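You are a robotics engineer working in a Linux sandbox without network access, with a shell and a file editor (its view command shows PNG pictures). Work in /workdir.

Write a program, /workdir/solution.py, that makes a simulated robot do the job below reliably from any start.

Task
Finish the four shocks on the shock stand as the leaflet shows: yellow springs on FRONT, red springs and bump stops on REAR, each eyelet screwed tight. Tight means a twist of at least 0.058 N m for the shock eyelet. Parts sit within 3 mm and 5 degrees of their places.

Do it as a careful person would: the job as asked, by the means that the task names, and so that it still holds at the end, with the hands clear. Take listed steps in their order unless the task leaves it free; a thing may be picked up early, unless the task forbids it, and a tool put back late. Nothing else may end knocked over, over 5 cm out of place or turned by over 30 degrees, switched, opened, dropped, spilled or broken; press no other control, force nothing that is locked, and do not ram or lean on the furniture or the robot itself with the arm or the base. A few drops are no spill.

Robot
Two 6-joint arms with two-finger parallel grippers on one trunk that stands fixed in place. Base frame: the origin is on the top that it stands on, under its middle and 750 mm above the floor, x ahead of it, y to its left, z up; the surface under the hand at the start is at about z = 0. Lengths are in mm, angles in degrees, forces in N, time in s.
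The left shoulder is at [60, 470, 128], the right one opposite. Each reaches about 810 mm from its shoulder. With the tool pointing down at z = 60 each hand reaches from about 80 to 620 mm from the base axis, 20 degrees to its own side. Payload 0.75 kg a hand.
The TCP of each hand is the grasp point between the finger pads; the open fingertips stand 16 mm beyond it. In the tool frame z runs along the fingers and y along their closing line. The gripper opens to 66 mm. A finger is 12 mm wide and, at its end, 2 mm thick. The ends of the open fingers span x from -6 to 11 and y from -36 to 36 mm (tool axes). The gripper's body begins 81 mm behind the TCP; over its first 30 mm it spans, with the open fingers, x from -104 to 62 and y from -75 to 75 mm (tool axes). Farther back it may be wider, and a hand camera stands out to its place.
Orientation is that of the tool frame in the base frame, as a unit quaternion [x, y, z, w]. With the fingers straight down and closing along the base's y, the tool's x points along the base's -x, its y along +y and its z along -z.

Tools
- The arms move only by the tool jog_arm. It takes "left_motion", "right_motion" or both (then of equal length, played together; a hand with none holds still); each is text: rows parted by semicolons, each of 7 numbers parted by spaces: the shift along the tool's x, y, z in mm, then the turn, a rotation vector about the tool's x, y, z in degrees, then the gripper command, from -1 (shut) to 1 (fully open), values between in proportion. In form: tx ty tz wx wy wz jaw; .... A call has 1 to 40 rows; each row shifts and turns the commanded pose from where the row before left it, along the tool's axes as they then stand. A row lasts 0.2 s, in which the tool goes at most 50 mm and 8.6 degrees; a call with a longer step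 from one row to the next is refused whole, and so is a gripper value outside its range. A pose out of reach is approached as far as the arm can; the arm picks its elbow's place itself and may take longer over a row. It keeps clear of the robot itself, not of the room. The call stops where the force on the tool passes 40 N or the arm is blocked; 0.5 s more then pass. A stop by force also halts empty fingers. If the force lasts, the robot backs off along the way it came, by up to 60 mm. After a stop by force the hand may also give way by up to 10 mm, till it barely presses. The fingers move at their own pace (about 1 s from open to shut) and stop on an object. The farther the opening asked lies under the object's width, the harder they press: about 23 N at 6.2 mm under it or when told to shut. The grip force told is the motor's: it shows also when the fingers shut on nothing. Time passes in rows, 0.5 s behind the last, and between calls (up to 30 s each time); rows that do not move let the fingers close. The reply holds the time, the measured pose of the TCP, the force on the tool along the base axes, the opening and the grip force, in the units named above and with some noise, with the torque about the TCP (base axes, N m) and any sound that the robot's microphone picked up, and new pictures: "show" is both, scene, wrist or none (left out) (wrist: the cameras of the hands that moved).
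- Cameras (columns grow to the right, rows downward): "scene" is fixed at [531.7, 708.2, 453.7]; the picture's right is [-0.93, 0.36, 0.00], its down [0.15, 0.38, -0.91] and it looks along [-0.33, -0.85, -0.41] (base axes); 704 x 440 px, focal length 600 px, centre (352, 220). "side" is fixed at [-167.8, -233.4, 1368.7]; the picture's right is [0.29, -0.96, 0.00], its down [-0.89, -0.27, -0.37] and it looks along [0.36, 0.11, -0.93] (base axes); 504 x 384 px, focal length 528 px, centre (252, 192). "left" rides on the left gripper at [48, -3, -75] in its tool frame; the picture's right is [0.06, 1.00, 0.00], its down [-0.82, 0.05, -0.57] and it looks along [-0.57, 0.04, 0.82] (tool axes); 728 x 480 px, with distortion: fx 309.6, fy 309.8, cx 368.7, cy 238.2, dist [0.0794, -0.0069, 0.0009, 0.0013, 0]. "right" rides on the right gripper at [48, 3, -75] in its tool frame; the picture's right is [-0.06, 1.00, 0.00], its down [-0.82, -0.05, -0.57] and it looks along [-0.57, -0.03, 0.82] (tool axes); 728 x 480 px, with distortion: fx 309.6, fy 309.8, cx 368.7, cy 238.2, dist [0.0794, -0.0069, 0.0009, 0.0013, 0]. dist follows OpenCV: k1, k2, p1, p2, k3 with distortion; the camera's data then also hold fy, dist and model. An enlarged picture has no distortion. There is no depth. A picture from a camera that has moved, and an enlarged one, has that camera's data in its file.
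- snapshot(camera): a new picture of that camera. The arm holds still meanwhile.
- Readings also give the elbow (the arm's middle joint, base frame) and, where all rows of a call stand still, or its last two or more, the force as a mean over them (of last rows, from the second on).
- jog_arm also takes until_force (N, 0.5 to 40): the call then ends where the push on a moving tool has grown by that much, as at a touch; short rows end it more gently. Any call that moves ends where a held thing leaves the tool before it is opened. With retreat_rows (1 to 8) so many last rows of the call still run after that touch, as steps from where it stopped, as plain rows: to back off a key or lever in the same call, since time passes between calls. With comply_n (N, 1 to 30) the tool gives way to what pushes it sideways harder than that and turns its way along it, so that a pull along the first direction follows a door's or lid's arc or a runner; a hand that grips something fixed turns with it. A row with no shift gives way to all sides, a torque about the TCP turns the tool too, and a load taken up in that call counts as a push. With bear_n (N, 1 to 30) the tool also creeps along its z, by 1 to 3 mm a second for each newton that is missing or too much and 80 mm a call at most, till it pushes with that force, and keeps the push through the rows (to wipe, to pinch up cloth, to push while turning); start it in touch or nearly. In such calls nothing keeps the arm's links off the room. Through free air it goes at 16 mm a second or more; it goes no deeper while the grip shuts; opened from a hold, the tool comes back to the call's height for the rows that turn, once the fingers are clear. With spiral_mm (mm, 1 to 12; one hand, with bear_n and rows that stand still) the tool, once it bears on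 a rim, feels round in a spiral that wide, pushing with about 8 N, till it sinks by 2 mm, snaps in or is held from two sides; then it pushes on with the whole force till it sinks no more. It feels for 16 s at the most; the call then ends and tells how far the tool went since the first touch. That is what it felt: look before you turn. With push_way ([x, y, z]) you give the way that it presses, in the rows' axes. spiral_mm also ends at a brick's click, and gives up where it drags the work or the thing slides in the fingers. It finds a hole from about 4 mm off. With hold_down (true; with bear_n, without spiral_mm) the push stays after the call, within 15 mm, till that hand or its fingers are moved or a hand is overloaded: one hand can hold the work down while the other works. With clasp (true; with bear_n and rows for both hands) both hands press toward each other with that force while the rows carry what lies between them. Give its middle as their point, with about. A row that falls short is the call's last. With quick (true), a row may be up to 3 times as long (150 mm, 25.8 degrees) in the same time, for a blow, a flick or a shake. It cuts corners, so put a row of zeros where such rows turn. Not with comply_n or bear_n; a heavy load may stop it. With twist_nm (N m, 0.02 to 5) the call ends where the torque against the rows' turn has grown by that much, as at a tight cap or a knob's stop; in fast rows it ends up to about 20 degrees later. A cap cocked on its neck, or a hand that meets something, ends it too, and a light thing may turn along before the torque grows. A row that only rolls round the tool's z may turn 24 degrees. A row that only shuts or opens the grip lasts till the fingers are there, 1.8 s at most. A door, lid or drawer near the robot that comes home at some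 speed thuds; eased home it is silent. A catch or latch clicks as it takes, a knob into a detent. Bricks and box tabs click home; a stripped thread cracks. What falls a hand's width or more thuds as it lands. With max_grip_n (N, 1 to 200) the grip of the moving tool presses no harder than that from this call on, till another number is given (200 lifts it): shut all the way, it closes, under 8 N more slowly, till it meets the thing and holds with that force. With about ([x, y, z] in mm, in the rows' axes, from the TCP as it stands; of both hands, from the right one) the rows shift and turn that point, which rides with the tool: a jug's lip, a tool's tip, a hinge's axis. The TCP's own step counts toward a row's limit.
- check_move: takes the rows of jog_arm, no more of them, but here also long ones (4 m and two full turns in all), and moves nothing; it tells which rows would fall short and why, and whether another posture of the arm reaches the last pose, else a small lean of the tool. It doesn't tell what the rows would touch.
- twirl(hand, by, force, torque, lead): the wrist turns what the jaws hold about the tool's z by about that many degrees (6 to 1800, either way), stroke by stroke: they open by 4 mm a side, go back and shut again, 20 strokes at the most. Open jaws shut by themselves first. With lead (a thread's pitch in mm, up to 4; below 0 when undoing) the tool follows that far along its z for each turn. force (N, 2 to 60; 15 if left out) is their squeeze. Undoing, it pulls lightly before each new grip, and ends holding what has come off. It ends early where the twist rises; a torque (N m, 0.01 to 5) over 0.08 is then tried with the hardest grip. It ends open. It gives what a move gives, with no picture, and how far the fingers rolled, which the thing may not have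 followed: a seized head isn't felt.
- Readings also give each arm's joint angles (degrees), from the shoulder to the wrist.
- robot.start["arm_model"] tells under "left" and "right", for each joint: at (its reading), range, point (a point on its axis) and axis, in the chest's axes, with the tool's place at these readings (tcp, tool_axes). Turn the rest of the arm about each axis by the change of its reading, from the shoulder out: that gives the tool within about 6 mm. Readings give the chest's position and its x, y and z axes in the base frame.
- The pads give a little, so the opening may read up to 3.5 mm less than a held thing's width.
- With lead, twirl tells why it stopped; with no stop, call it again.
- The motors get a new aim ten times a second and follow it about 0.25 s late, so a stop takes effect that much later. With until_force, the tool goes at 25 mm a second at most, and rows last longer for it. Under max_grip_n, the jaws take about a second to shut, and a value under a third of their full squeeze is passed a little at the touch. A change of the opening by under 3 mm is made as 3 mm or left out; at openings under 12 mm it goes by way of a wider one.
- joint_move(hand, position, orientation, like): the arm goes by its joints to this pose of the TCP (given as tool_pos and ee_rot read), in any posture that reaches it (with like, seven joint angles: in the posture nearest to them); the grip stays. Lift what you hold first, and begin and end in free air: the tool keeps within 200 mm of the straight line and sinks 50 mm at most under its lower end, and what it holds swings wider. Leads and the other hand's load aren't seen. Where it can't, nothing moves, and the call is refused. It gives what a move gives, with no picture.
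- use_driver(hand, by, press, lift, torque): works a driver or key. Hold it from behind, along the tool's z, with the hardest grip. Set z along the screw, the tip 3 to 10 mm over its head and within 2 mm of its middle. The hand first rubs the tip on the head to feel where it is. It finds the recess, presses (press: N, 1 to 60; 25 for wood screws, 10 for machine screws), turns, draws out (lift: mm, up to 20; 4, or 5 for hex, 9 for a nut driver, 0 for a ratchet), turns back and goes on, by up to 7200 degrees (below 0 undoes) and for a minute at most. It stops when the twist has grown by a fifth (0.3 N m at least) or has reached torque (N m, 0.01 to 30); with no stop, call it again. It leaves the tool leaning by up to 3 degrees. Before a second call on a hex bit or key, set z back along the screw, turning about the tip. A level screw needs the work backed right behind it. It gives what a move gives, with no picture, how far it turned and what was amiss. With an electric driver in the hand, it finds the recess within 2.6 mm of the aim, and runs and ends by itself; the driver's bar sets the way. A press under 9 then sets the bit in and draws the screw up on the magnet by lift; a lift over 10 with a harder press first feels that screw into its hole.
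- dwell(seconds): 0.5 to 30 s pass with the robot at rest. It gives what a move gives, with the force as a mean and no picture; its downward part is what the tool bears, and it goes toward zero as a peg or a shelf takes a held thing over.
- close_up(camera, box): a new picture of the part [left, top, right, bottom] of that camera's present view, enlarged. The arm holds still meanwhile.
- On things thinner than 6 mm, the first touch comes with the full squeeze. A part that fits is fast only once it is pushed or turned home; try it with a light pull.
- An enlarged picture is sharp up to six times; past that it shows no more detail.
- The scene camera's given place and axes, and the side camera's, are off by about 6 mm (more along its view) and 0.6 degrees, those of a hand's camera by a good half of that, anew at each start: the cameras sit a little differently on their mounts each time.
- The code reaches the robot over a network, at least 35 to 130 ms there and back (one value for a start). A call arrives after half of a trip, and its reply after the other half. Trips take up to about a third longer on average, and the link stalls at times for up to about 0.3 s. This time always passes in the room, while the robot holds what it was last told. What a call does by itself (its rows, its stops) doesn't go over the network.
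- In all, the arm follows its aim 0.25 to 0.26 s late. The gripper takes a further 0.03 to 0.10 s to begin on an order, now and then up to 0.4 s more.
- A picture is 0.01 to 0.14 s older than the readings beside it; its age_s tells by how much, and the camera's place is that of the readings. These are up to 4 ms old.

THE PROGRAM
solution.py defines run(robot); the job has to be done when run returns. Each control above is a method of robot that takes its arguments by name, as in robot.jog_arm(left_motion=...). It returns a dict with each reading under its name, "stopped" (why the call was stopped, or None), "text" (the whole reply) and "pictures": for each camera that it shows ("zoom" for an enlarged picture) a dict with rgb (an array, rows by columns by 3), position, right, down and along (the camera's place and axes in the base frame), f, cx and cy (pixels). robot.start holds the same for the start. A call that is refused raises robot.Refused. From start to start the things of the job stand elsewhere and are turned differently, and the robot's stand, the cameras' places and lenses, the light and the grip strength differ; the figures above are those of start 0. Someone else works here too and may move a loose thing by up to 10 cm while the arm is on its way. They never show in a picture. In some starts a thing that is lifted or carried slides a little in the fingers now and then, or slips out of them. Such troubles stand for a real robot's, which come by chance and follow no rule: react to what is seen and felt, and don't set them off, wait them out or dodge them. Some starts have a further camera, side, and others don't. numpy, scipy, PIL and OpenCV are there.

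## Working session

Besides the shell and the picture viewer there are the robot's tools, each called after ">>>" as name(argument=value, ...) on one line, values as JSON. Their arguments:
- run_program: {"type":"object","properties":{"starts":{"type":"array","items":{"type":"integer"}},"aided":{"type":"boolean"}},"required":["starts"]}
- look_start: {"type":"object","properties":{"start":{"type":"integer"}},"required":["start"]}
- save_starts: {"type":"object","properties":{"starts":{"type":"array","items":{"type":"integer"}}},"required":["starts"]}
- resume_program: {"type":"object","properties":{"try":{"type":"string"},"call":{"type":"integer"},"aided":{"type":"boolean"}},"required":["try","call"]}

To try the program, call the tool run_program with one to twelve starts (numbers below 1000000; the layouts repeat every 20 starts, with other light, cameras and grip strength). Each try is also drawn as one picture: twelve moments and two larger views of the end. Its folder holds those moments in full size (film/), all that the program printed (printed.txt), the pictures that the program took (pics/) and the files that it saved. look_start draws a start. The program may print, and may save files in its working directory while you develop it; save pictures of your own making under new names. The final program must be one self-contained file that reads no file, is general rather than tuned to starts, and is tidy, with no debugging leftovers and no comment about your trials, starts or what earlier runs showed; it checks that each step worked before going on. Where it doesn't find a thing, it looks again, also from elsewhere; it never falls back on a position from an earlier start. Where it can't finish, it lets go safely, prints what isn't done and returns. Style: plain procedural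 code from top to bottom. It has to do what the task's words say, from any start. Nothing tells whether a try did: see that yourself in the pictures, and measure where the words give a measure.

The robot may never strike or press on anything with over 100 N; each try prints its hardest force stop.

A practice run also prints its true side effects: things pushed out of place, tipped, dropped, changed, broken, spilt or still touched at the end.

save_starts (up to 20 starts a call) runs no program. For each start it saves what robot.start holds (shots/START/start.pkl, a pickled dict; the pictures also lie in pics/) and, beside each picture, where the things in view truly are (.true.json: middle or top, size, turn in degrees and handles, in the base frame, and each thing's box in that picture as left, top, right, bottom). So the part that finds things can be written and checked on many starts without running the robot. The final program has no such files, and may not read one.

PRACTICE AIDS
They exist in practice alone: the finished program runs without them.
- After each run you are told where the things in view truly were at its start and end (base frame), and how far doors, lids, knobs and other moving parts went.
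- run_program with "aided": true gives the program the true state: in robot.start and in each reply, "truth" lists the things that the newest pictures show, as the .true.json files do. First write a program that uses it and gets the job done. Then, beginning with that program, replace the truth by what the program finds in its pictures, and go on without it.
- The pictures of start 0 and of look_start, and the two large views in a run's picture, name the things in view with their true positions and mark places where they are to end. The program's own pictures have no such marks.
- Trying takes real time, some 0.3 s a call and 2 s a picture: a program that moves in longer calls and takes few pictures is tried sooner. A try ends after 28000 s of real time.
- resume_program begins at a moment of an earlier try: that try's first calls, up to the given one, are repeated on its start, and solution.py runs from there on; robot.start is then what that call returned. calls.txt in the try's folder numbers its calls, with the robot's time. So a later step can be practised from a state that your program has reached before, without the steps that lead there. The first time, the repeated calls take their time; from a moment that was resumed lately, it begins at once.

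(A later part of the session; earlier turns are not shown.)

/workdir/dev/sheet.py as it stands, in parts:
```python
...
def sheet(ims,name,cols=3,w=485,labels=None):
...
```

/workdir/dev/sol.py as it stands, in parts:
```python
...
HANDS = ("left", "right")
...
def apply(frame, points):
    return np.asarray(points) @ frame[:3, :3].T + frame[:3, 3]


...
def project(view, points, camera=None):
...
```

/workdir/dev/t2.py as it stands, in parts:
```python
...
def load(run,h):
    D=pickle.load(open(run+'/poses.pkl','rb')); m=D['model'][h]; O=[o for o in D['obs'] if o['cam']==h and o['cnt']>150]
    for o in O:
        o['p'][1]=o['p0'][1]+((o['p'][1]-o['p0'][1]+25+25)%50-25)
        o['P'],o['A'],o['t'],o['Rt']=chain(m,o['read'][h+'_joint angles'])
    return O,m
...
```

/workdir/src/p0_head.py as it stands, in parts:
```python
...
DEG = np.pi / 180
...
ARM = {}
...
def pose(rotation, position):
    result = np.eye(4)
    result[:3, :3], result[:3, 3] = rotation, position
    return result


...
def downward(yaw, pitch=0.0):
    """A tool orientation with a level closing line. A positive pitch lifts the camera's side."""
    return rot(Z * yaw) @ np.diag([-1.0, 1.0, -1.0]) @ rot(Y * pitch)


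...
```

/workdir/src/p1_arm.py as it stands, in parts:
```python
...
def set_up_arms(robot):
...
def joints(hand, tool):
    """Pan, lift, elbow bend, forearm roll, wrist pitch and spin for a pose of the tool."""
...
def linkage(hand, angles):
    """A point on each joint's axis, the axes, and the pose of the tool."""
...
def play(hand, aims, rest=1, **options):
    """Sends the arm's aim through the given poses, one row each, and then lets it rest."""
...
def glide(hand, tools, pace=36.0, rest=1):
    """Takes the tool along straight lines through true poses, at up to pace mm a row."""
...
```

```bash
cd /workdir; ls; ls src dev runs; cat build.py; cat src/p0_head.py
```

```text
build.py
dev
pics
runs
shots
solution.py
src
start0
v
dev:
__pycache__
base.py
e1.py
grid.py
hooks.py
kin.py
meas.py
sheet.py
sol.py
t1.py
t2.py
t3.py

runs:
002_start0
003_start0
004_start0
004_start1
005_start0
006_start0
007_start0
008_start1
008_start2

src:
p0_head.py
p1_arm.py
p2_grid.py
import sys,glob
parts=sorted(glob.glob('/workdir/src/p*.py'))
s='\n\n'.join(open(p).read().rstrip('\n')+'\n' for p in parts)
open('/workdir/dev/sol.py','w').write(s)
for t in sys.argv[1:]: s+='\n\n'+open('/workdir/dev/'+t+'.py').read()
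open('/workdir/solution.py','w').write(s)
"""Finishes the four shocks on the shock stand.

Lengths are in mm, angles in radians unless a name says otherwise, and poses are 4 x 4 matrices.
The world frame is that of the grid on the cutting mat, which lies close to the base frame.
"""
import cv2
import numpy as np
from scipy.optimize import least_squares
from scipy.spatial.transform import Rotation

DEG = np.pi / 180
HANDS = ("left", "right")
SIDE = {"left": 1, "right": -1}
X, Y, Z = np.eye(3)

MAT_Z = 16.0

ARM = {}
WORLD = {}


class Trouble(Exception):
    """A step cannot be carried out."""


# ---------------------------------------------------------------- geometry

def rot(vector):
    return cv2.Rodrigues(np.asarray(vector, float))[0]


def rotvec(matrix):
    return Rotation.from_matrix(matrix).as_rotvec()


def pose(rotation, position):
    result = np.eye(4)
    result[:3, :3], result[:3, 3] = rotation, position
    return result


def shift(vector):
    return pose(np.eye(3), vector)


def turn_about(point, vector):
    rotation = rot(vector)
    return pose(rotation, point - rotation @ point)


def inverse(frame):
    return pose(frame[:3, :3].T, -frame[:3, :3].T @ frame[:3, 3])


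def apply(frame, points):
    return np.asarray(points) @ frame[:3, :3].T + frame[:3, 3]


def unit(vector):
    return vector / np.maximum(np.linalg.norm(vector, axis=-1, keepdims=True), 1e-9)


def wrap(angle, period=2 * np.pi):
    return (angle + period / 2) % period - period / 2


def align(start, end):
    """The shortest rotation that takes one direction to another."""
    axis = np.cross(start, end)
    if np.linalg.norm(axis) < 1e-9:
        return np.eye(3) if start @ end > 0 else rot(unit(np.cross(start, [0.6, 0.8, 0.1])) * np.pi)
    return rot(unit(axis) * np.arctan2(np.linalg.norm(axis), start @ end))


def downward(yaw, pitch=0.0):
    """A tool orientation with a level closing line. A positive pitch lifts the camera's side."""
    return rot(Z * yaw) @ np.diag([-1.0, 1.0, -1.0]) @ rot(Y * pitch)


def heading(frame):
    return np.arctan2(-frame[0, 1], frame[1, 1])
```

```bash
cd /workdir; cat src/p1_arm.py
```

```text
# ---------------------------------------------------------------- the arms

HAND_TO_TOOL = np.array([[0.0, 0, 1], [0, 1, 0], [-1, 0, 0]])
FRICTION = np.array([0.28, 0.5, 0.3, 0.2, 0.2, 0.3]) * DEG
FULL_GAP = 66.0
CALIBRATION_SPREAD = np.r_[[2.5 * DEG] * 6, [4.0] * 3, [0.4 * DEG] * 3, [6.0, 6.0, 3.0], [0.2 * DEG] * 3]


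def set_up_arms(robot):
    start = robot.start
    WORLD.clear()
    WORLD["robot"] = robot
    for hand in HANDS:
        model = start["arm_model"][hand]
        points = np.array([model["point"][1], model["point"][3], model["point"][5], model["tcp"]])
        ARM[hand] = {"shoulder": points[0] + start["chest position"],
                     "links": np.linalg.norm(np.diff(points, axis=0), axis=1),
                     "opening": FULL_GAP, "errors": np.zeros(18), "sightings": [], "residual": None,
                     "sag": np.zeros(6)}
    take_readings(start)
    for hand in HANDS:
        ARM[hand]["aim"] = ARM[hand]["read"]
        ARM[hand]["mount"] = inverse(ARM[hand]["read"]) @ camera_as_read(start["pictures"][hand])


def take_readings(reply):
    for hand in HANDS:
        if hand + "_tool_pos" in reply:
            rotation = Rotation.from_quat(reply[hand + "_ee_rot"]).as_matrix()
            ARM[hand]["read"] = pose(rotation, reply[hand + "_tool_pos"])
            ARM[hand]["gap"] = reply[hand + "_finger_gap"]
    return reply


def camera_as_read(picture):
    axes = np.array([picture["right"], picture["down"], picture["along"]]).T
    return pose(Rotation.from_matrix(axes).as_matrix(), picture["position"])


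def stretch(hand, tool):
    """How far the wrist lies from the shoulder."""
    arm = ARM[hand]
    return np.linalg.norm(tool[..., :3, 3] - arm["links"][2] * tool[..., :3, 2] - arm["shoulder"], axis=-1)


def joints(hand, tool):
    """Pan, lift, elbow bend, forearm roll, wrist pitch and spin for a pose of the tool."""
    upper, fore, palm = ARM[hand]["links"]
    wrist = tool[:3, 3] - palm * tool[:3, 2] - ARM[hand]["shoulder"]
    pan = np.arctan2(wrist[1], wrist[0])
    bend = np.arccos(np.clip((wrist @ wrist - upper ** 2 - fore ** 2) / (2 * upper * fore), -1, 1))
    lift = -np.arctan2(wrist[2], np.hypot(*wrist[:2])) - np.arctan2(fore * np.sin(bend), upper + fore * np.cos(bend))
    rest = (rot(Z * pan) @ rot(Y * (lift + bend))).T @ tool[:3, :3] @ HAND_TO_TOOL.T
    return np.array([pan, lift, bend, np.arctan2(rest[1, 0], -rest[2, 0]),
                     np.arccos(np.clip(rest[0, 0], -1, 1)), np.arctan2(rest[0, 1], rest[0, 2])])


def linkage(hand, angles):
    """A point on each joint's axis, the axes, and the pose of the tool."""
    upper, fore, palm = ARM[hand]["links"]
    point, rotation, points, axes = ARM[hand]["shoulder"], np.eye(3), [], []
    for axis, angle, length in zip((Z, Y, Y, X, Y, X), angles, (0, upper, fore, 0, 0, palm)):
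        points.append(point)
        axes.append(rotation @ axis)
        rotation = rotation @ rot(axis * angle)
        point = point + length * rotation[:, 0]
    return np.array(points), np.array(axes), pose(rotation @ HAND_TO_TOOL, point)


def within_reach(hand, tool, spare=6.0):
    angles = joints(hand, tool) / DEG
    return (200 < stretch(hand, tool) < ARM[hand]["links"][:2].sum() - spare
            and abs(angles[3]) < 150 and 15 < angles[4] < 122 and abs(angles[5]) < 168)


def modelled(hand, read, errors):
    """The true pose of the tool for a reading, given the offsets of the joints and of the arm's foot."""
    points, axes, _ = linkage(hand, joints(hand, read))
    result = shift(errors[12:15]) @ turn_about(points[0], errors[15:18])
    for point, axis, offset in zip(points, axes, errors[:6]):
        result = result @ turn_about(point, axis * offset)
    return result @ read


def camera_mount(hand, errors=None):
    errors = ARM[hand]["errors"] if errors is None else errors
    return ARM[hand]["mount"] @ pose(rot(errors[9:12]), errors[6:9])


def true_tool(hand, read=None):
    """The true pose of the tool. Near the last picture, what that picture showed counts in full."""
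    arm = ARM[hand]
    tool = modelled(hand, arm["read"] if read is None else read, arm["errors"])
    if arm["residual"] is not None:
        seen_at, move, turn = arm["residual"]
        apart = np.linalg.norm(tool[:3, 3] - seen_at[:3, 3]) + 150 * np.linalg.norm(tool[:3, :3] - seen_at[:3, :3])
        weight = np.exp(-(apart / 120) ** 2)
        tool = pose(rot(turn * weight) @ tool[:3, :3], tool[:3, 3] + move * weight)
    return tool


def reading_for(hand, tool):
    read = tool
    for _ in range(4):
        read = read @ inverse(true_tool(hand, read)) @ tool
    return read


def calibrate(hand, read, camera):
    """Fits the arm's errors to all places at which its camera has seen itself."""
    arm = ARM[hand]
    arm["sightings"] = arm["sightings"][:10] + arm["sightings"][10:][-20:] + [(read, camera)]
    errors = arm["errors"]
    for _ in range(3 if len(arm["sightings"]) < 6 else 1):
        normal, pull = np.diag(CALIBRATION_SPREAD ** -2), -errors * CALIBRATION_SPREAD ** -2
        for was_read, seen in arm["sightings"]:
            points, axes, _ = linkage(hand, joints(hand, was_read))
            expected = modelled(hand, was_read, errors) @ camera_mount(hand, errors)
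            place, rotation, zero = expected[:3, 3], expected[:3, :3], np.zeros((3, 3))
            slope = np.block([[np.cross(axes, place - points).T, rotation, zero, np.eye(3),
                               np.cross(np.eye(3), place - points[0]).T],
                              [axes.T, zero, rotation, zero, np.eye(3)]])
            miss = np.r_[seen[:3, 3] - place, rotvec(seen[:3, :3] @ rotation.T)]
            weight = np.r_[[0.25] * 3, [0.05 * DEG] * 3] ** -2
            if len(arm["sightings"]) > 6:
                weight = weight / np.sqrt(1 + miss ** 2 @ weight / 12)
            normal += slope.T * weight @ slope
            pull += slope.T * weight @ miss
        errors = errors + np.linalg.solve(normal, pull)
    arm["errors"] = errors
    seen, expected = camera @ inverse(camera_mount(hand)), modelled(hand, read, errors)
    arm["residual"] = (seen, seen[:3, 3] - expected[:3, 3], rotvec(seen[:3, :3] @ expected[:3, :3].T))


def play(hand, aims, rest=1, **options):
    """Sends the arm's aim through the given poses, one row each, and then lets it rest."""
    arm = ARM[hand]
    jaw = 2 * arm["opening"] / FULL_GAP - 1
    rows = []
    for aim in aims:
        step = inverse(arm["aim"]) @ aim
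        turn = rotvec(step[:3, :3])
        count = int(max(np.linalg.norm(step[:3, 3]) / 48, np.linalg.norm(turn) / (8.4 * DEG))) + 1
        for i in range(count):
            rows.append([*rot(turn * i / count).T @ step[:3, 3] / count, *turn / count / DEG, jaw])
        arm["aim"] = aim
    rows += [[0, 0, 0, 0, 0, 0, jaw]] * rest
    for first in range(0, len(rows), 40):
        text = ";".join(" ".join("%.4f" % value for value in row) for row in rows[first:first + 40])
        reply = take_readings(WORLD["robot"].jog_arm(**{hand + "_motion": text}, **options))
        if reply["stopped"]:
            arm["aim"] = arm["read"]
            break
    return reply


def between(hand, start, end, share):
    """A pose on the straight way between two poses, turning the way that the wrist allows."""
    change = joints(hand, end) - joints(hand, start)
    expected = change[0] - change[5]
    yaw = expected + wrap(heading(end) - heading(start) - expected)
    lean = rotvec(start[:3, :3].T @ rot(-Z * yaw) @ end[:3, :3])
    return pose(rot(Z * yaw * share) @ start[:3, :3] @ rot(lean * share),
                start[:3, 3] + (end[:3, 3] - start[:3, 3]) * share), abs(yaw) + np.linalg.norm(lean)


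def held_in_reach(hand, aim):
    """Draws an aim toward the shoulder as far as it lies out of reach."""
    arm = ARM[hand]
    wrist = aim[:3, 3] - arm["links"][2] * aim[:3, 2] - arm["shoulder"]
    return shift(-unit(wrist) * max(0.0, stretch(hand, aim) - arm["links"][:2].sum() + 0.7)) @ aim


def glide(hand, tools, pace=36.0, rest=1):
    """Takes the tool along straight lines through true poses, at up to pace mm a row."""
    start, aims = ARM[hand]["aim"], []
    for tool in tools:
        end = linkage(hand, joints(hand, reading_for(hand, tool)) - ARM[hand]["sag"])[2]
        turn = between(hand, start, end, 1)[1]
        count = int(1.3 * max(np.linalg.norm(end[:3, 3] - start[:3, 3]) / pace, turn / (8 * DEG))) + 1
        for share in np.arange(1, count + 1) / count:
            eased = share - 0.3 * np.sin(2 * np.pi * share) / (2 * np.pi)
            aims.append(held_in_reach(hand, between(hand, start, end, eased)[0]))
        start = end
    return play(hand, aims, rest)
```

```bash
cd /workdir; cat src/p2_grid.py; cat dev/hooks.py dev/e1.py dev/sheet.py dev/meas.py
```

```text
# ---------------------------------------------------------------- pictures, and the camera's place from the mat's grid

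def rays(view, pixels):
    """Directions in the camera's frame, with a depth of one."""
    matrix = np.array([[view["f"], 0, view["cx"]], [0, view.get("fy", view["f"]), view["cy"]], [0, 0, 1.0]])
    flat = cv2.undistortPoints(np.asarray(pixels, float).reshape(-1, 1, 2), matrix,
                               np.asarray(view.get("dist", np.zeros(5)), float)).reshape(-1, 2)
    return np.c_[flat, np.ones(len(flat))]


def project(view, points, camera=None):
    camera = view["camera"] if camera is None else camera
    local = (points - camera[:3, 3]) @ camera[:3, :3]
    depth = np.maximum(local[..., 2], 1e-3)
    x, y = np.clip(local[..., 0] / depth, -2, 2), np.clip(local[..., 1] / depth, -2, 2)
    if "dist" in view:
        k1, k2, p1, p2, k3 = view["dist"]
        r = x * x + y * y
        gain = 1 + r * (k1 + r * (k2 + r * k3))
        x, y = x * gain + 2 * p1 * x * y + p2 * (r + 2 * x * x), y * gain + p1 * (r + 2 * y * y) + 2 * p2 * x * y
    return np.stack([view["f"] * x + view["cx"], view.get("fy", view["f"]) * y + view["cy"]], -1)


def in_picture(view, pixels, border=1):
    height, width = view["rgb"].shape[:2]
    return ((pixels[..., 0] > border) & (pixels[..., 0] < width - 1 - border)
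            & (pixels[..., 1] > border) & (pixels[..., 1] < height - 1 - border))


def sample(image, pixels):
    flat = pixels.astype(np.float32).reshape(len(pixels), -1, 2)
    values = cv2.remap(image, flat[..., 0], flat[..., 1], cv2.INTER_LINEAR, borderMode=cv2.BORDER_REPLICATE)
    return values.reshape(pixels.shape[:-1] + image.shape[2:])


def on_level(camera, directions, height):
    directions = directions @ camera[:3, :3].T
    depth = (height - camera[2, 3]) / np.minimum(directions[:, 2], -1e-3)
    return camera[:3, 3] + directions * depth[:, None], depth


def top_view(view, image, camera, xs, ys, height=MAT_Z):
    points = np.stack(np.broadcast_arrays(xs[:, None], ys[None, :], height), -1).astype(np.float32)
    pixels = project(view, points, camera.astype(np.float32))
    return sample(image, pixels), in_picture(view, pixels)


def peak(values):
    return np.clip(0.5 * (values[0] - values[2]) / np.minimum(values[0] - 2 * values[1] + values[2], -1e-9), -1, 1)


def grid_waves(fine, valid):
    """For patches of a top view that show the grid: their middles and the grid's two wave vectors."""
    size, bins = 56, np.arange(-36, 37) / 256
    transform = np.exp(-2j * np.pi * np.outer(bins, np.arange(size))) * np.hanning(size)
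    along, across = np.meshgrid(bins, bins, indexing="ij")
    sector = (along > 0.075) & (along < 0.13) & (np.abs(across) < 0.3 * along)
    band = np.abs(np.hypot(along, across) - 0.1) < 0.04
    middles, waves = [], []
    for i in range(0, len(fine) - size, 24):
        for j in range(0, len(fine) - size, 24):
            if valid[i:i + size, j:j + size].mean() < 0.8:
                continue
            spectrum = np.abs(transform @ fine[i:i + size, j:j + size] @ transform.T)
            found = []
            for power in (spectrum, spectrum.T):
                a, b = np.unravel_index(np.argmax(power * sector), power.shape)
                if power[a, b] >= max(4 * np.median(power[band]), power[a - 1:a + 2, b - 1:b + 2].max()):
                    found.append([bins[a] + peak(power[a - 1:a + 2, b]) / 256,
                                  bins[b] + peak(power[a, b - 1:b + 2]) / 256])
            if len(found) == 2:
                middles.append([i + 27.5, j + 27.5])
                waves.append([found[0], found[1][::-1]])
    return np.array(middles), np.array(waves)


def rough_grid_fit(view, grey, camera):
    """Finds the camera's attitude and height from the grid's look, and its place within one cell."""
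    xs, ys = camera[0, 3] + np.arange(-320, 320.0), camera[1, 3] + np.arange(-320, 320.0)

    def fine_detail():
        image, valid = top_view(view, grey, camera, xs, ys)
        return np.clip(image - cv2.GaussianBlur(image, (0, 0), 3), -0.04, 0.04) * valid, valid

    for _ in range(2):
        middles, waves = grid_waves(*fine_detail())
        if len(middles) < 4:
            return None
        offsets = np.c_[middles - 320, np.full(len(middles), MAT_Z - camera[2, 3])]

        def misfit(change):
            def moved(points):
                turned = points @ rot(change[:3]).T
                return turned[:, :2] / turned[:, 2:] * points[:, 2:] * (1 + change[3])
            slopes = np.stack([moved(offsets + axis) - moved(offsets) for axis in (X, Y)], 2)
            return np.r_[(slopes - 10 * waves).ravel(), 0.02 * change]

        change = np.zeros(4)
        for scale in (0.02, 0.007):
            change = least_squares(misfit, change, loss="cauchy", f_scale=scale).x
        good = np.abs(misfit(change)[:-4].reshape(-1, 4)).max(1) < 0.04
        if good.sum() < 3:
            return None
        directions = offsets[good] @ camera[:3, :3]
        camera = pose(rot(change[:3]) @ camera[:3, :3], camera[:3, 3] + Z * (camera[2, 3] - MAT_Z) * change[3])
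    patches = on_level(camera, directions, MAT_Z)[0]
    middle = patches[np.argmin(np.linalg.norm(patches - patches.mean(0), axis=1))]
    weight = sum(np.outer(np.exp(-(xs - x) ** 2 / 400), np.exp(-(ys - y) ** 2 / 400))
                 * np.exp(-((x - middle[0]) ** 2 + (y - middle[1]) ** 2) / 2e4) for x, y, _ in patches)
    fine = fine_detail()[0] * weight
    phases = np.angle([fine.sum(1) @ np.exp(0.2j * np.pi * xs), fine.sum(0) @ np.exp(0.2j * np.pi * ys)])
    return shift(np.r_[-phases / (0.2 * np.pi), 0]) @ camera


def grid_line_points(view, grey, camera):
    """The brightest line across each side of each cell: ray, axis, strength and cell."""
    half = int(np.clip((camera[2, 3] - MAT_Z) * 1.6, 200, 330) // 10)
    corner = np.round(camera[:2, 3] / 10) * 10 - half * 10
    steps = np.arange(40 * half + 20) * 0.5 - 5
    image, valid = top_view(view, grey, camera, corner[0] + steps, corner[1] + steps)
    found = []
    for axis, (values, seen) in enumerate(((image, valid), (image.T, valid.T))):
        values = values[:, 10:-10].reshape(len(steps), 2 * half, 20)[:, :, 3:18].mean(2)
        values = cv2.GaussianBlur(values, (1, 0), sigmaX=0.01, sigmaY=1.4)
        seen = seen[:, 10:-10].reshape(2 * half + 1, 20, 2 * half, 20).all((1, 3))
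        ridge = 2 * values - np.roll(values, 2, 0) - np.roll(values, -2, 0)
        ridge, values = (a.reshape(2 * half + 1, 20, 2 * half).transpose(0, 2, 1) for a in (ridge, values))
        best = ridge[..., 2:19].argmax(2) + 2
        around = [np.take_along_axis(ridge, (best + k)[..., None], 2)[..., 0] for k in (-1, 0, 1)]
        strength = around[1]
        good = (seen & (strength > 0.004) & (strength < 0.25) & (np.ptp(values, axis=2) < 0.04 + 3 * strength)
                & (np.abs(values[..., -1] - values[..., 0]) < 0.06 + strength))
        line, cell = np.nonzero(good)
        rows = np.zeros((len(line), 7))
        rows[:, axis] = corner[axis] + line * 10 + ((best + peak(around))[good] - 10) * 0.5
        rows[:, 1 - axis] = corner[1 - axis] + cell * 10 + 5
        rows[:, 2], rows[:, 3], rows[:, 4] = MAT_Z, axis, strength[good]
        rows[:, 5 + axis], rows[:, 6 - axis] = line, cell
        found.append(rows)
    found = np.vstack(found)
    local = apply(inverse(camera), found[:, :3])
    return local / local[:, 2:], found[:, 3].astype(int), found[:, 4], found[:, 5:].astype(int)


def fine_grid_fit(view, grey, camera, trust):
    """Moves the camera until the lines seen lie on the grid. trust is how far off it may be, in mm."""
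    start = camera
    prior = np.diag(np.r_[[trust] * 3, [trust / 250] * 3] ** -2)
    for scales in ((1.5, 1, 0.7), (0.7, 0.5, 0.35), (0.35, 0.3))[trust < 2:]:
        directions, axis, strength, cell = grid_line_points(view, grey, camera)
        if len(axis) < 60:
            return None
        each = np.arange(len(axis))
        for scale in scales:
            points, depth = on_level(camera, directions, MAT_Z)
            offsets = points - camera[:3, 3]
            miss = wrap(points[each, axis], 10)
            slope = np.eye(3)[axis]
            slope[:, 2] = -offsets[each, axis] / offsets[:, 2]
            pixel = np.maximum(np.linalg.norm(slope, axis=1) * depth / view["f"], 0.4)
            hit = (1 + (miss / (scale * np.maximum(1, pixel))) ** 2) ** -2 * (pixel < 2.2)
            hits = np.zeros((2, *cell.max(0) + 2), np.float32)
            hits[axis, cell[:, 0], cell[:, 1]] = hit
            support = np.sqrt(np.abs(cv2.blur(hits[0], (3, 3)) * cv2.blur(hits[1], (3, 3))))[cell[:, 0], cell[:, 1]]
            weight = hit * (support / (0.3 * pixel)) ** 2
            slope = np.c_[slope, np.cross(offsets, slope)]
            drift = np.r_[camera[:3, 3] - start[:3, 3], rotvec(camera[:3, :3] @ start[:3, :3].T)]
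            normal = slope.T * weight @ slope + prior
            change = -np.linalg.solve(normal, slope.T * weight @ miss + prior @ drift)
            camera = pose(rot(change[3:]) @ camera[:3, :3], camera[:3, 3] + change[:3])
    good = (hit > 0.3) & (support > 0.45)
    if good.sum() < 40:
        return None
    return {"camera": camera, "points": points[good], "axis": axis[good], "strength": strength[good],
            "spread": np.sqrt(np.trace(np.linalg.inv(normal)[:3, :3]))}


def bold_phase(fit):
    """Where the bold lines lie within their period of 50 mm, along x and y."""
    phases = []
    for axis in (0, 1):
        mine = fit["axis"] == axis
        number = np.round(fit["points"][mine, axis] / 10).astype(int) % 5
        phases.append(10.0 * np.argmax([np.median(fit["strength"][mine][number == k]) if (number == k).sum() > 3
                                        else 0 for k in range(5)]))
    return np.array(phases)


def look(hand):
    """A picture from a hand's camera with the camera's true pose, which also calibrates the arm."""
    arm = ARM[hand]
    view = WORLD["robot"].snapshot(camera=hand)["pictures"][hand]
    read = camera_as_read(view) @ inverse(arm["mount"])
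    expected = true_tool(hand, read) @ camera_mount(hand)
    grey = np.log(view["rgb"].astype(np.float32).mean(2) + 25)
    fit = fine_grid_fit(view, grey, expected, 1.0) if len(arm["sightings"]) >= 6 else None
    if fit is None and len(arm["sightings"]) < 8:
        rough = rough_grid_fit(view, grey, expected)
        fit = None if rough is None else fine_grid_fit(view, grey, rough, 20.0)
        if fit is not None and len(fit["points"]) > 200:
            moved = fit["camera"][:2, 3] - expected[:2, 3]
            bold = WORLD.setdefault("bold", bold_phase(fit) - np.round(moved / 10) * 10)
            move = np.r_[wrap(moved + bold - bold_phase(fit), 50) - moved, 0]
            fit["camera"], fit["points"] = shift(move) @ fit["camera"], fit["points"] + move
        else:
            fit = None
    view.update(hand=hand, camera=expected if fit is None else fit["camera"], gap=arm["gap"],
                mat=np.zeros((0, 3)) if fit is None else fit["points"])
    if fit is not None and fit["spread"] < 0.4:
        calibrate(hand, read, fit["camera"])
    view["tool"] = view["camera"] @ inverse(camera_mount(hand))
    return view


def enlarge(view, centre, size):
    """An enlarged picture of a ball of space, taken while the arm still stands where it took the view."""
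    u, v = project(view, np.asarray(centre, float))
    half = np.clip(0.55 * size * view["f"] / np.linalg.norm(centre - view["camera"][:3, 3]), 40, 230)
    height, width = view["rgb"].shape[:2]
    u, v = np.clip(u, 1.5 * half, width - 1.5 * half), np.clip(v, half, height - half)
    box = [int(u - 1.5 * half), int(v - half), int(u + 1.5 * half), int(v + half)]
    zoom = WORLD["robot"].close_up(camera=view["hand"], box=box)["pictures"]["zoom"]
    drift = inverse(camera_as_read(view)) @ camera_as_read(zoom)
    zoom.update(hand=view["hand"], camera=view["camera"] @ drift, gap=view["gap"])
    zoom["tool"] = zoom["camera"] @ inverse(camera_mount(view["hand"]))
    return zoom
import pickle as _pk, time as _tm
np.set_printoptions(precision=2, suppress=True, linewidth=170, sign=' ', floatmode='fixed')
def dump(name,obj): _pk.dump(obj,open(name,'wb'))
def state(): return {'ARM':ARM,'WORLD':{k:v for k,v in WORLD.items() if k!='robot'}}
def quick_cal(hand):
    s=SIDE[hand]; V=[]
    for x,y,z,yaw,pitch in ((300,150,230,0,10),(330,140,200,-40,0),(330,230,200,-100,15),(390,250,190,-150,0),(300,260,170,-60,-15),(260,160,160,10,-10),(360,100,200,-90,20),(280,200,120,-30,15)):
        glide(hand,[pose(downward(s*yaw*DEG,pitch*DEG),[x,s*y,z])],rest=3); v=look(hand); V.append(v)
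    return V
def run(robot):
    set_up_arms(robot); VV={}
    for hand,other in (('right','left'),('left','right')):
        glide(other,[pose(downward(-SIDE[other]*30*DEG),[220,SIDE[other]*370,260])])
        t=_tm.time(); V=quick_cal(hand); VV[hand]=V
        a=ARM[hand]; print(hand,'t',_tm.time()-t,[len(v['mat']) for v in V],WORLD['bold'],a['errors'][:6]/DEG,a['errors'][6:9],a['errors'][9:12]/DEG,a['errors'][12:15])
        for r,c in a['sightings']:
            e=modelled(hand,r,a['errors'])@camera_mount(hand); print('  ',c[:3,3]-e[:3,3],rotvec(c[:3,:3]@e[:3,:3].T)/DEG)
        a['opening']=26; play(hand,[],6); v=look(hand); V.append(enlarge(v,apply(v['tool'],[0,0,12]),40)); a['opening']=66
        glide(hand,[shift([0,0,100])@true_tool(hand)])
    dump('s.pkl',(VV,state()))
import sys,pickle,numpy as np
from PIL import Image, ImageDraw
def sheet(ims,name,cols=3,w=485,labels=None):
    h=int(w*480/728); rows=(len(ims)+cols-1)//cols
    W=Image.new('RGB',(w*cols,h*rows))
    for i,m in enumerate(ims):
        m=Image.fromarray(m) if isinstance(m,np.ndarray) else Image.open(m)
        s=min(w/m.width,h/m.height); m=m.resize((int(m.width*s),int(m.height*s)),Image.LANCZOS)
        if labels: ImageDraw.Draw(m).text((3,3),str(labels[i]),fill=(255,255,0))
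        W.paste(m,(w*(i%cols),h*(i//cols)))
    W.save(name)
import sys,pickle; sys.path.insert(0,'/workdir/dev')
from grid import *
from PIL import Image, ImageDraw
def plane_view(pic,R,p,o,ex,ey,xr,yr,s,tick=5):
    xs=np.arange(xr[0],xr[1],1/s); ys=np.arange(yr[1],yr[0],-1/s)
    P=np.array(o)+xs[None,:,None]*np.array(ex)+ys[:,None,None]*np.array(ey)
    uv=pixels(pic,(P-p)@R).astype(np.float32)
    im=Image.fromarray(cv2.remap(pic['rgb'],uv[...,0],uv[...,1],cv2.INTER_CUBIC)); d=ImageDraw.Draw(im)
    for x in range(int(np.ceil(xr[0])),int(xr[1])):
        u=(x-xr[0])*s; d.line([u,0,u,10 if x%tick==0 else 4],fill='yellow')
        if x%tick==0: d.text((u+2,10),str(x),fill='yellow')
    for y in range(int(np.ceil(yr[0])),int(yr[1])):
        v=(yr[1]-y)*s; d.line([0,v,10 if y%tick==0 else 4,v],fill='yellow')
        if y%tick==0: d.text((12,v-5),str(y),fill='yellow')
    return im
def side(e,xy,zr,s,w=16):
    R,p=e['pose']; n=np.r_[np.array(xy)-p[:2],0]; n/=np.linalg.norm(n)
    return plane_view(e['pic'],R,p,[*xy,0],np.cross(n,[0,0,1]),[0,0,1],(-w,w),zr,s)
def top(e,c,s,w=16):
    R,p=e['pose']; return plane_view(e['pic'],R,p,c,[0,-1,0],[1,0,0],(-w,w),(-w,w),s)
def cat(ims,name):
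    W=Image.new('RGB',(sum(m.width for m in ims),max(m.height for m in ims))); x=0
    for m in ims: W.paste(m,(x,0)); x+=m.width
    W.save(name)
```

```bash
cd /workdir; cat > /tmp/a.py <<'E'
import sys,pickle; sys.path.insert(0,'/workdir/dev')
from sol import *
from sheet import sheet
ims=[]
for r in ('008_start1','008_start2'):
    VV,st=pickle.load(open(f'runs/{r}/s.pkl','rb'))
    for hand in HANDS:
        z=VV[hand][-1]; im=z['rgb'].copy(); g=z['gap']
        for s in (-1,1):
            P=np.array([[-6,s*g/2,16],[6,s*g/2,16],[6,s*g/2,-20],[6,s*g/2,16],[6,s*(g/2+2),16]])
            uv=project(z,apply(z['tool'],P))
            cv2.polylines(im,[np.int32(uv)],False,(255,0,0),1)
        print(im.shape,g,z['f'])
        ims.append(im)
sheet(ims,'v/a.png',2,700)
E
python3 /tmp/a.py
```

```text
(479, 728, 3) 26.0 1057.5
(479, 728, 3) 26.0 1130.1
(479, 728, 3) 25.8 1147.1
(479, 728, 3) 25.8 1074.2
```

View /workdir/v/a.png

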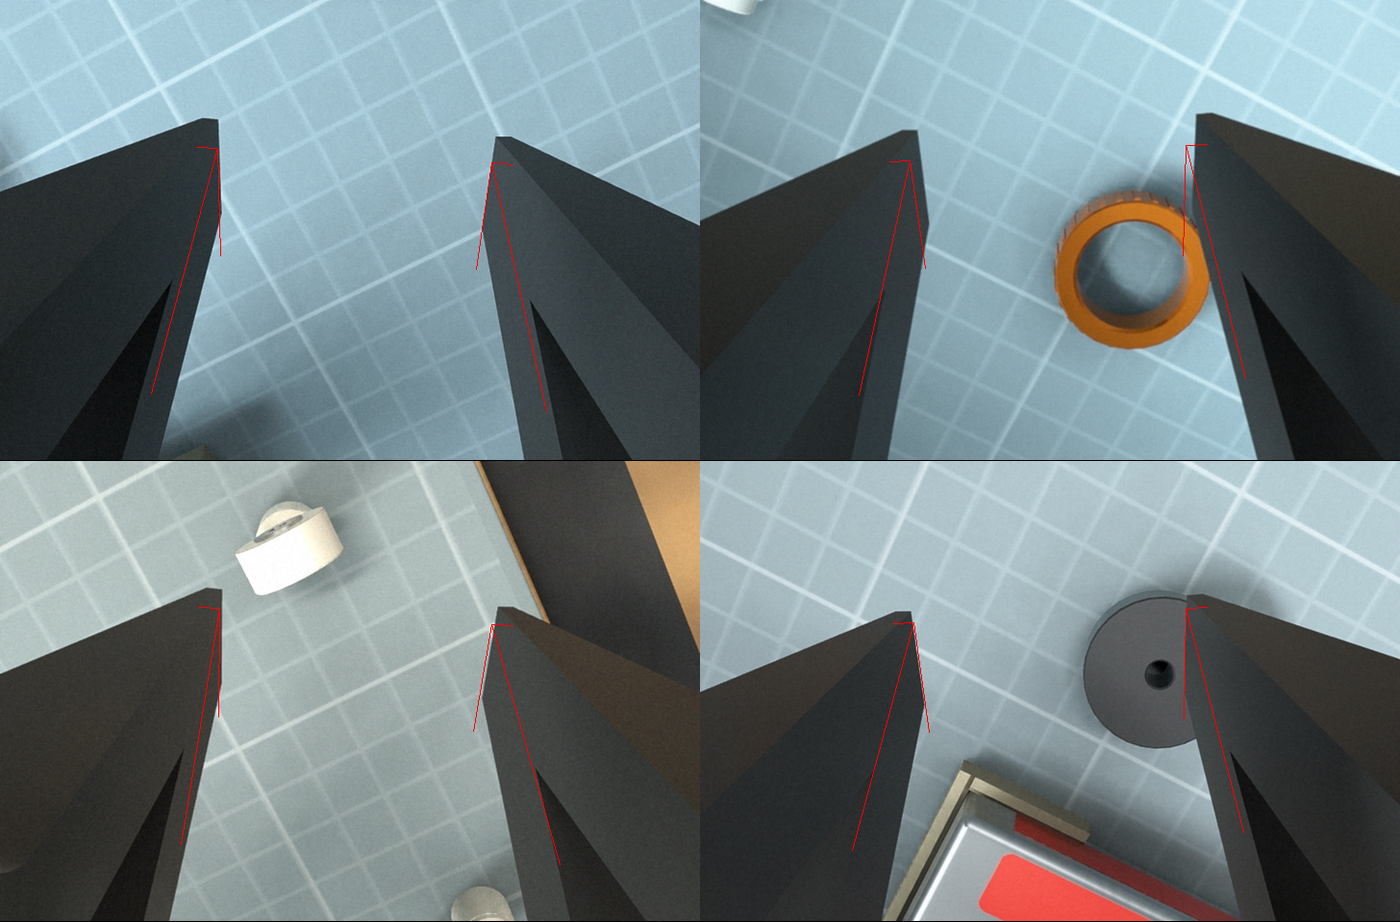

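View /workdir/start0/pics/000_scene.png

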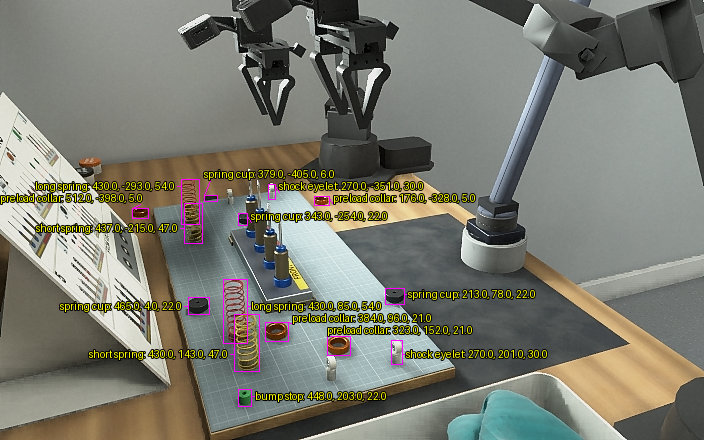

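```bash
cd /workdir
cat > dev/e2.py <<'E'
def jmove(hand,qs,rest=3):
    return play(hand,[linkage(hand,q)[2] for q in qs],rest)
def run(robot):
    set_up_arms(robot); hand='right'; a=ARM[hand]
    glide('left',[pose(downward(-30*DEG),[220,370,260])])
    T=pose(downward(40*DEG,0),[350,-103,200])
    r=glide(hand,[T],rest=3); print(r['right_tool_pos'],r['right_ee_rot'],r['right_joint angles'])
    q0=joints(hand,T); rng=np.random.default_rng(0)
    for name,back,n,rest in (('2rows',1.5,2,2),('5rows',1.5,5,2),('1row',2.0,1,3),('10rows',2.0,10,1)):
        M=[];P=[]
        for i in range(8):
            q=q0+rng.normal(size=6)*0.4*DEG
            s=np.array([1,1,-1,1,1,1])*back*DEG
            jmove(hand,[q-s]*2+[q-s*(1-k/n) for k in range(1,n+1)],rest)
            m=joints(hand,a['read'])-q; M.append(m/DEG); P.append(a['read'][:3,3]-linkage(hand,q)[2][:3,3])
        p=a['read'].copy(); play(hand,[],10)
        print(name,np.mean(M,0),np.std(M,0),np.std(P,0),'creep',a['read'][:3,3]-p[:3,3])
    for name,back,n,rest in (('wrist2',1.2,2,2),('wrist5',1.2,5,1)):
        M=[];P=[]
        for i in range(8):
            qq=q+rng.normal(size=6)*0.3*DEG*np.array([0,0,0,1,1,0])
            s=np.array([0,0,0,1,1,0])*back*DEG
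            jmove(hand,[qq-s]*2+[qq-s*(1-k/n) for k in range(1,n+1)],rest)
            m=joints(hand,a['read'])-qq; M.append(m/DEG); P.append(a['read'][:3,3]-linkage(hand,qq)[2][:3,3])
        print(name,np.mean(M,0),np.std(M,0),np.std(P,0))
    p=a['read'].copy(); q1=joints(hand,p)
    for i in range(8):
        qq=qq+np.array([0,0.25,0,0,0,0])*DEG; r=jmove(hand,[qq],1); print('lift',a['read'][:3,3]-p[:3,3],(joints(hand,a['read'])-q1)/DEG,r['right_ft_force'])
E
python3 build.py hooks e2
```

```text
(no output)
```

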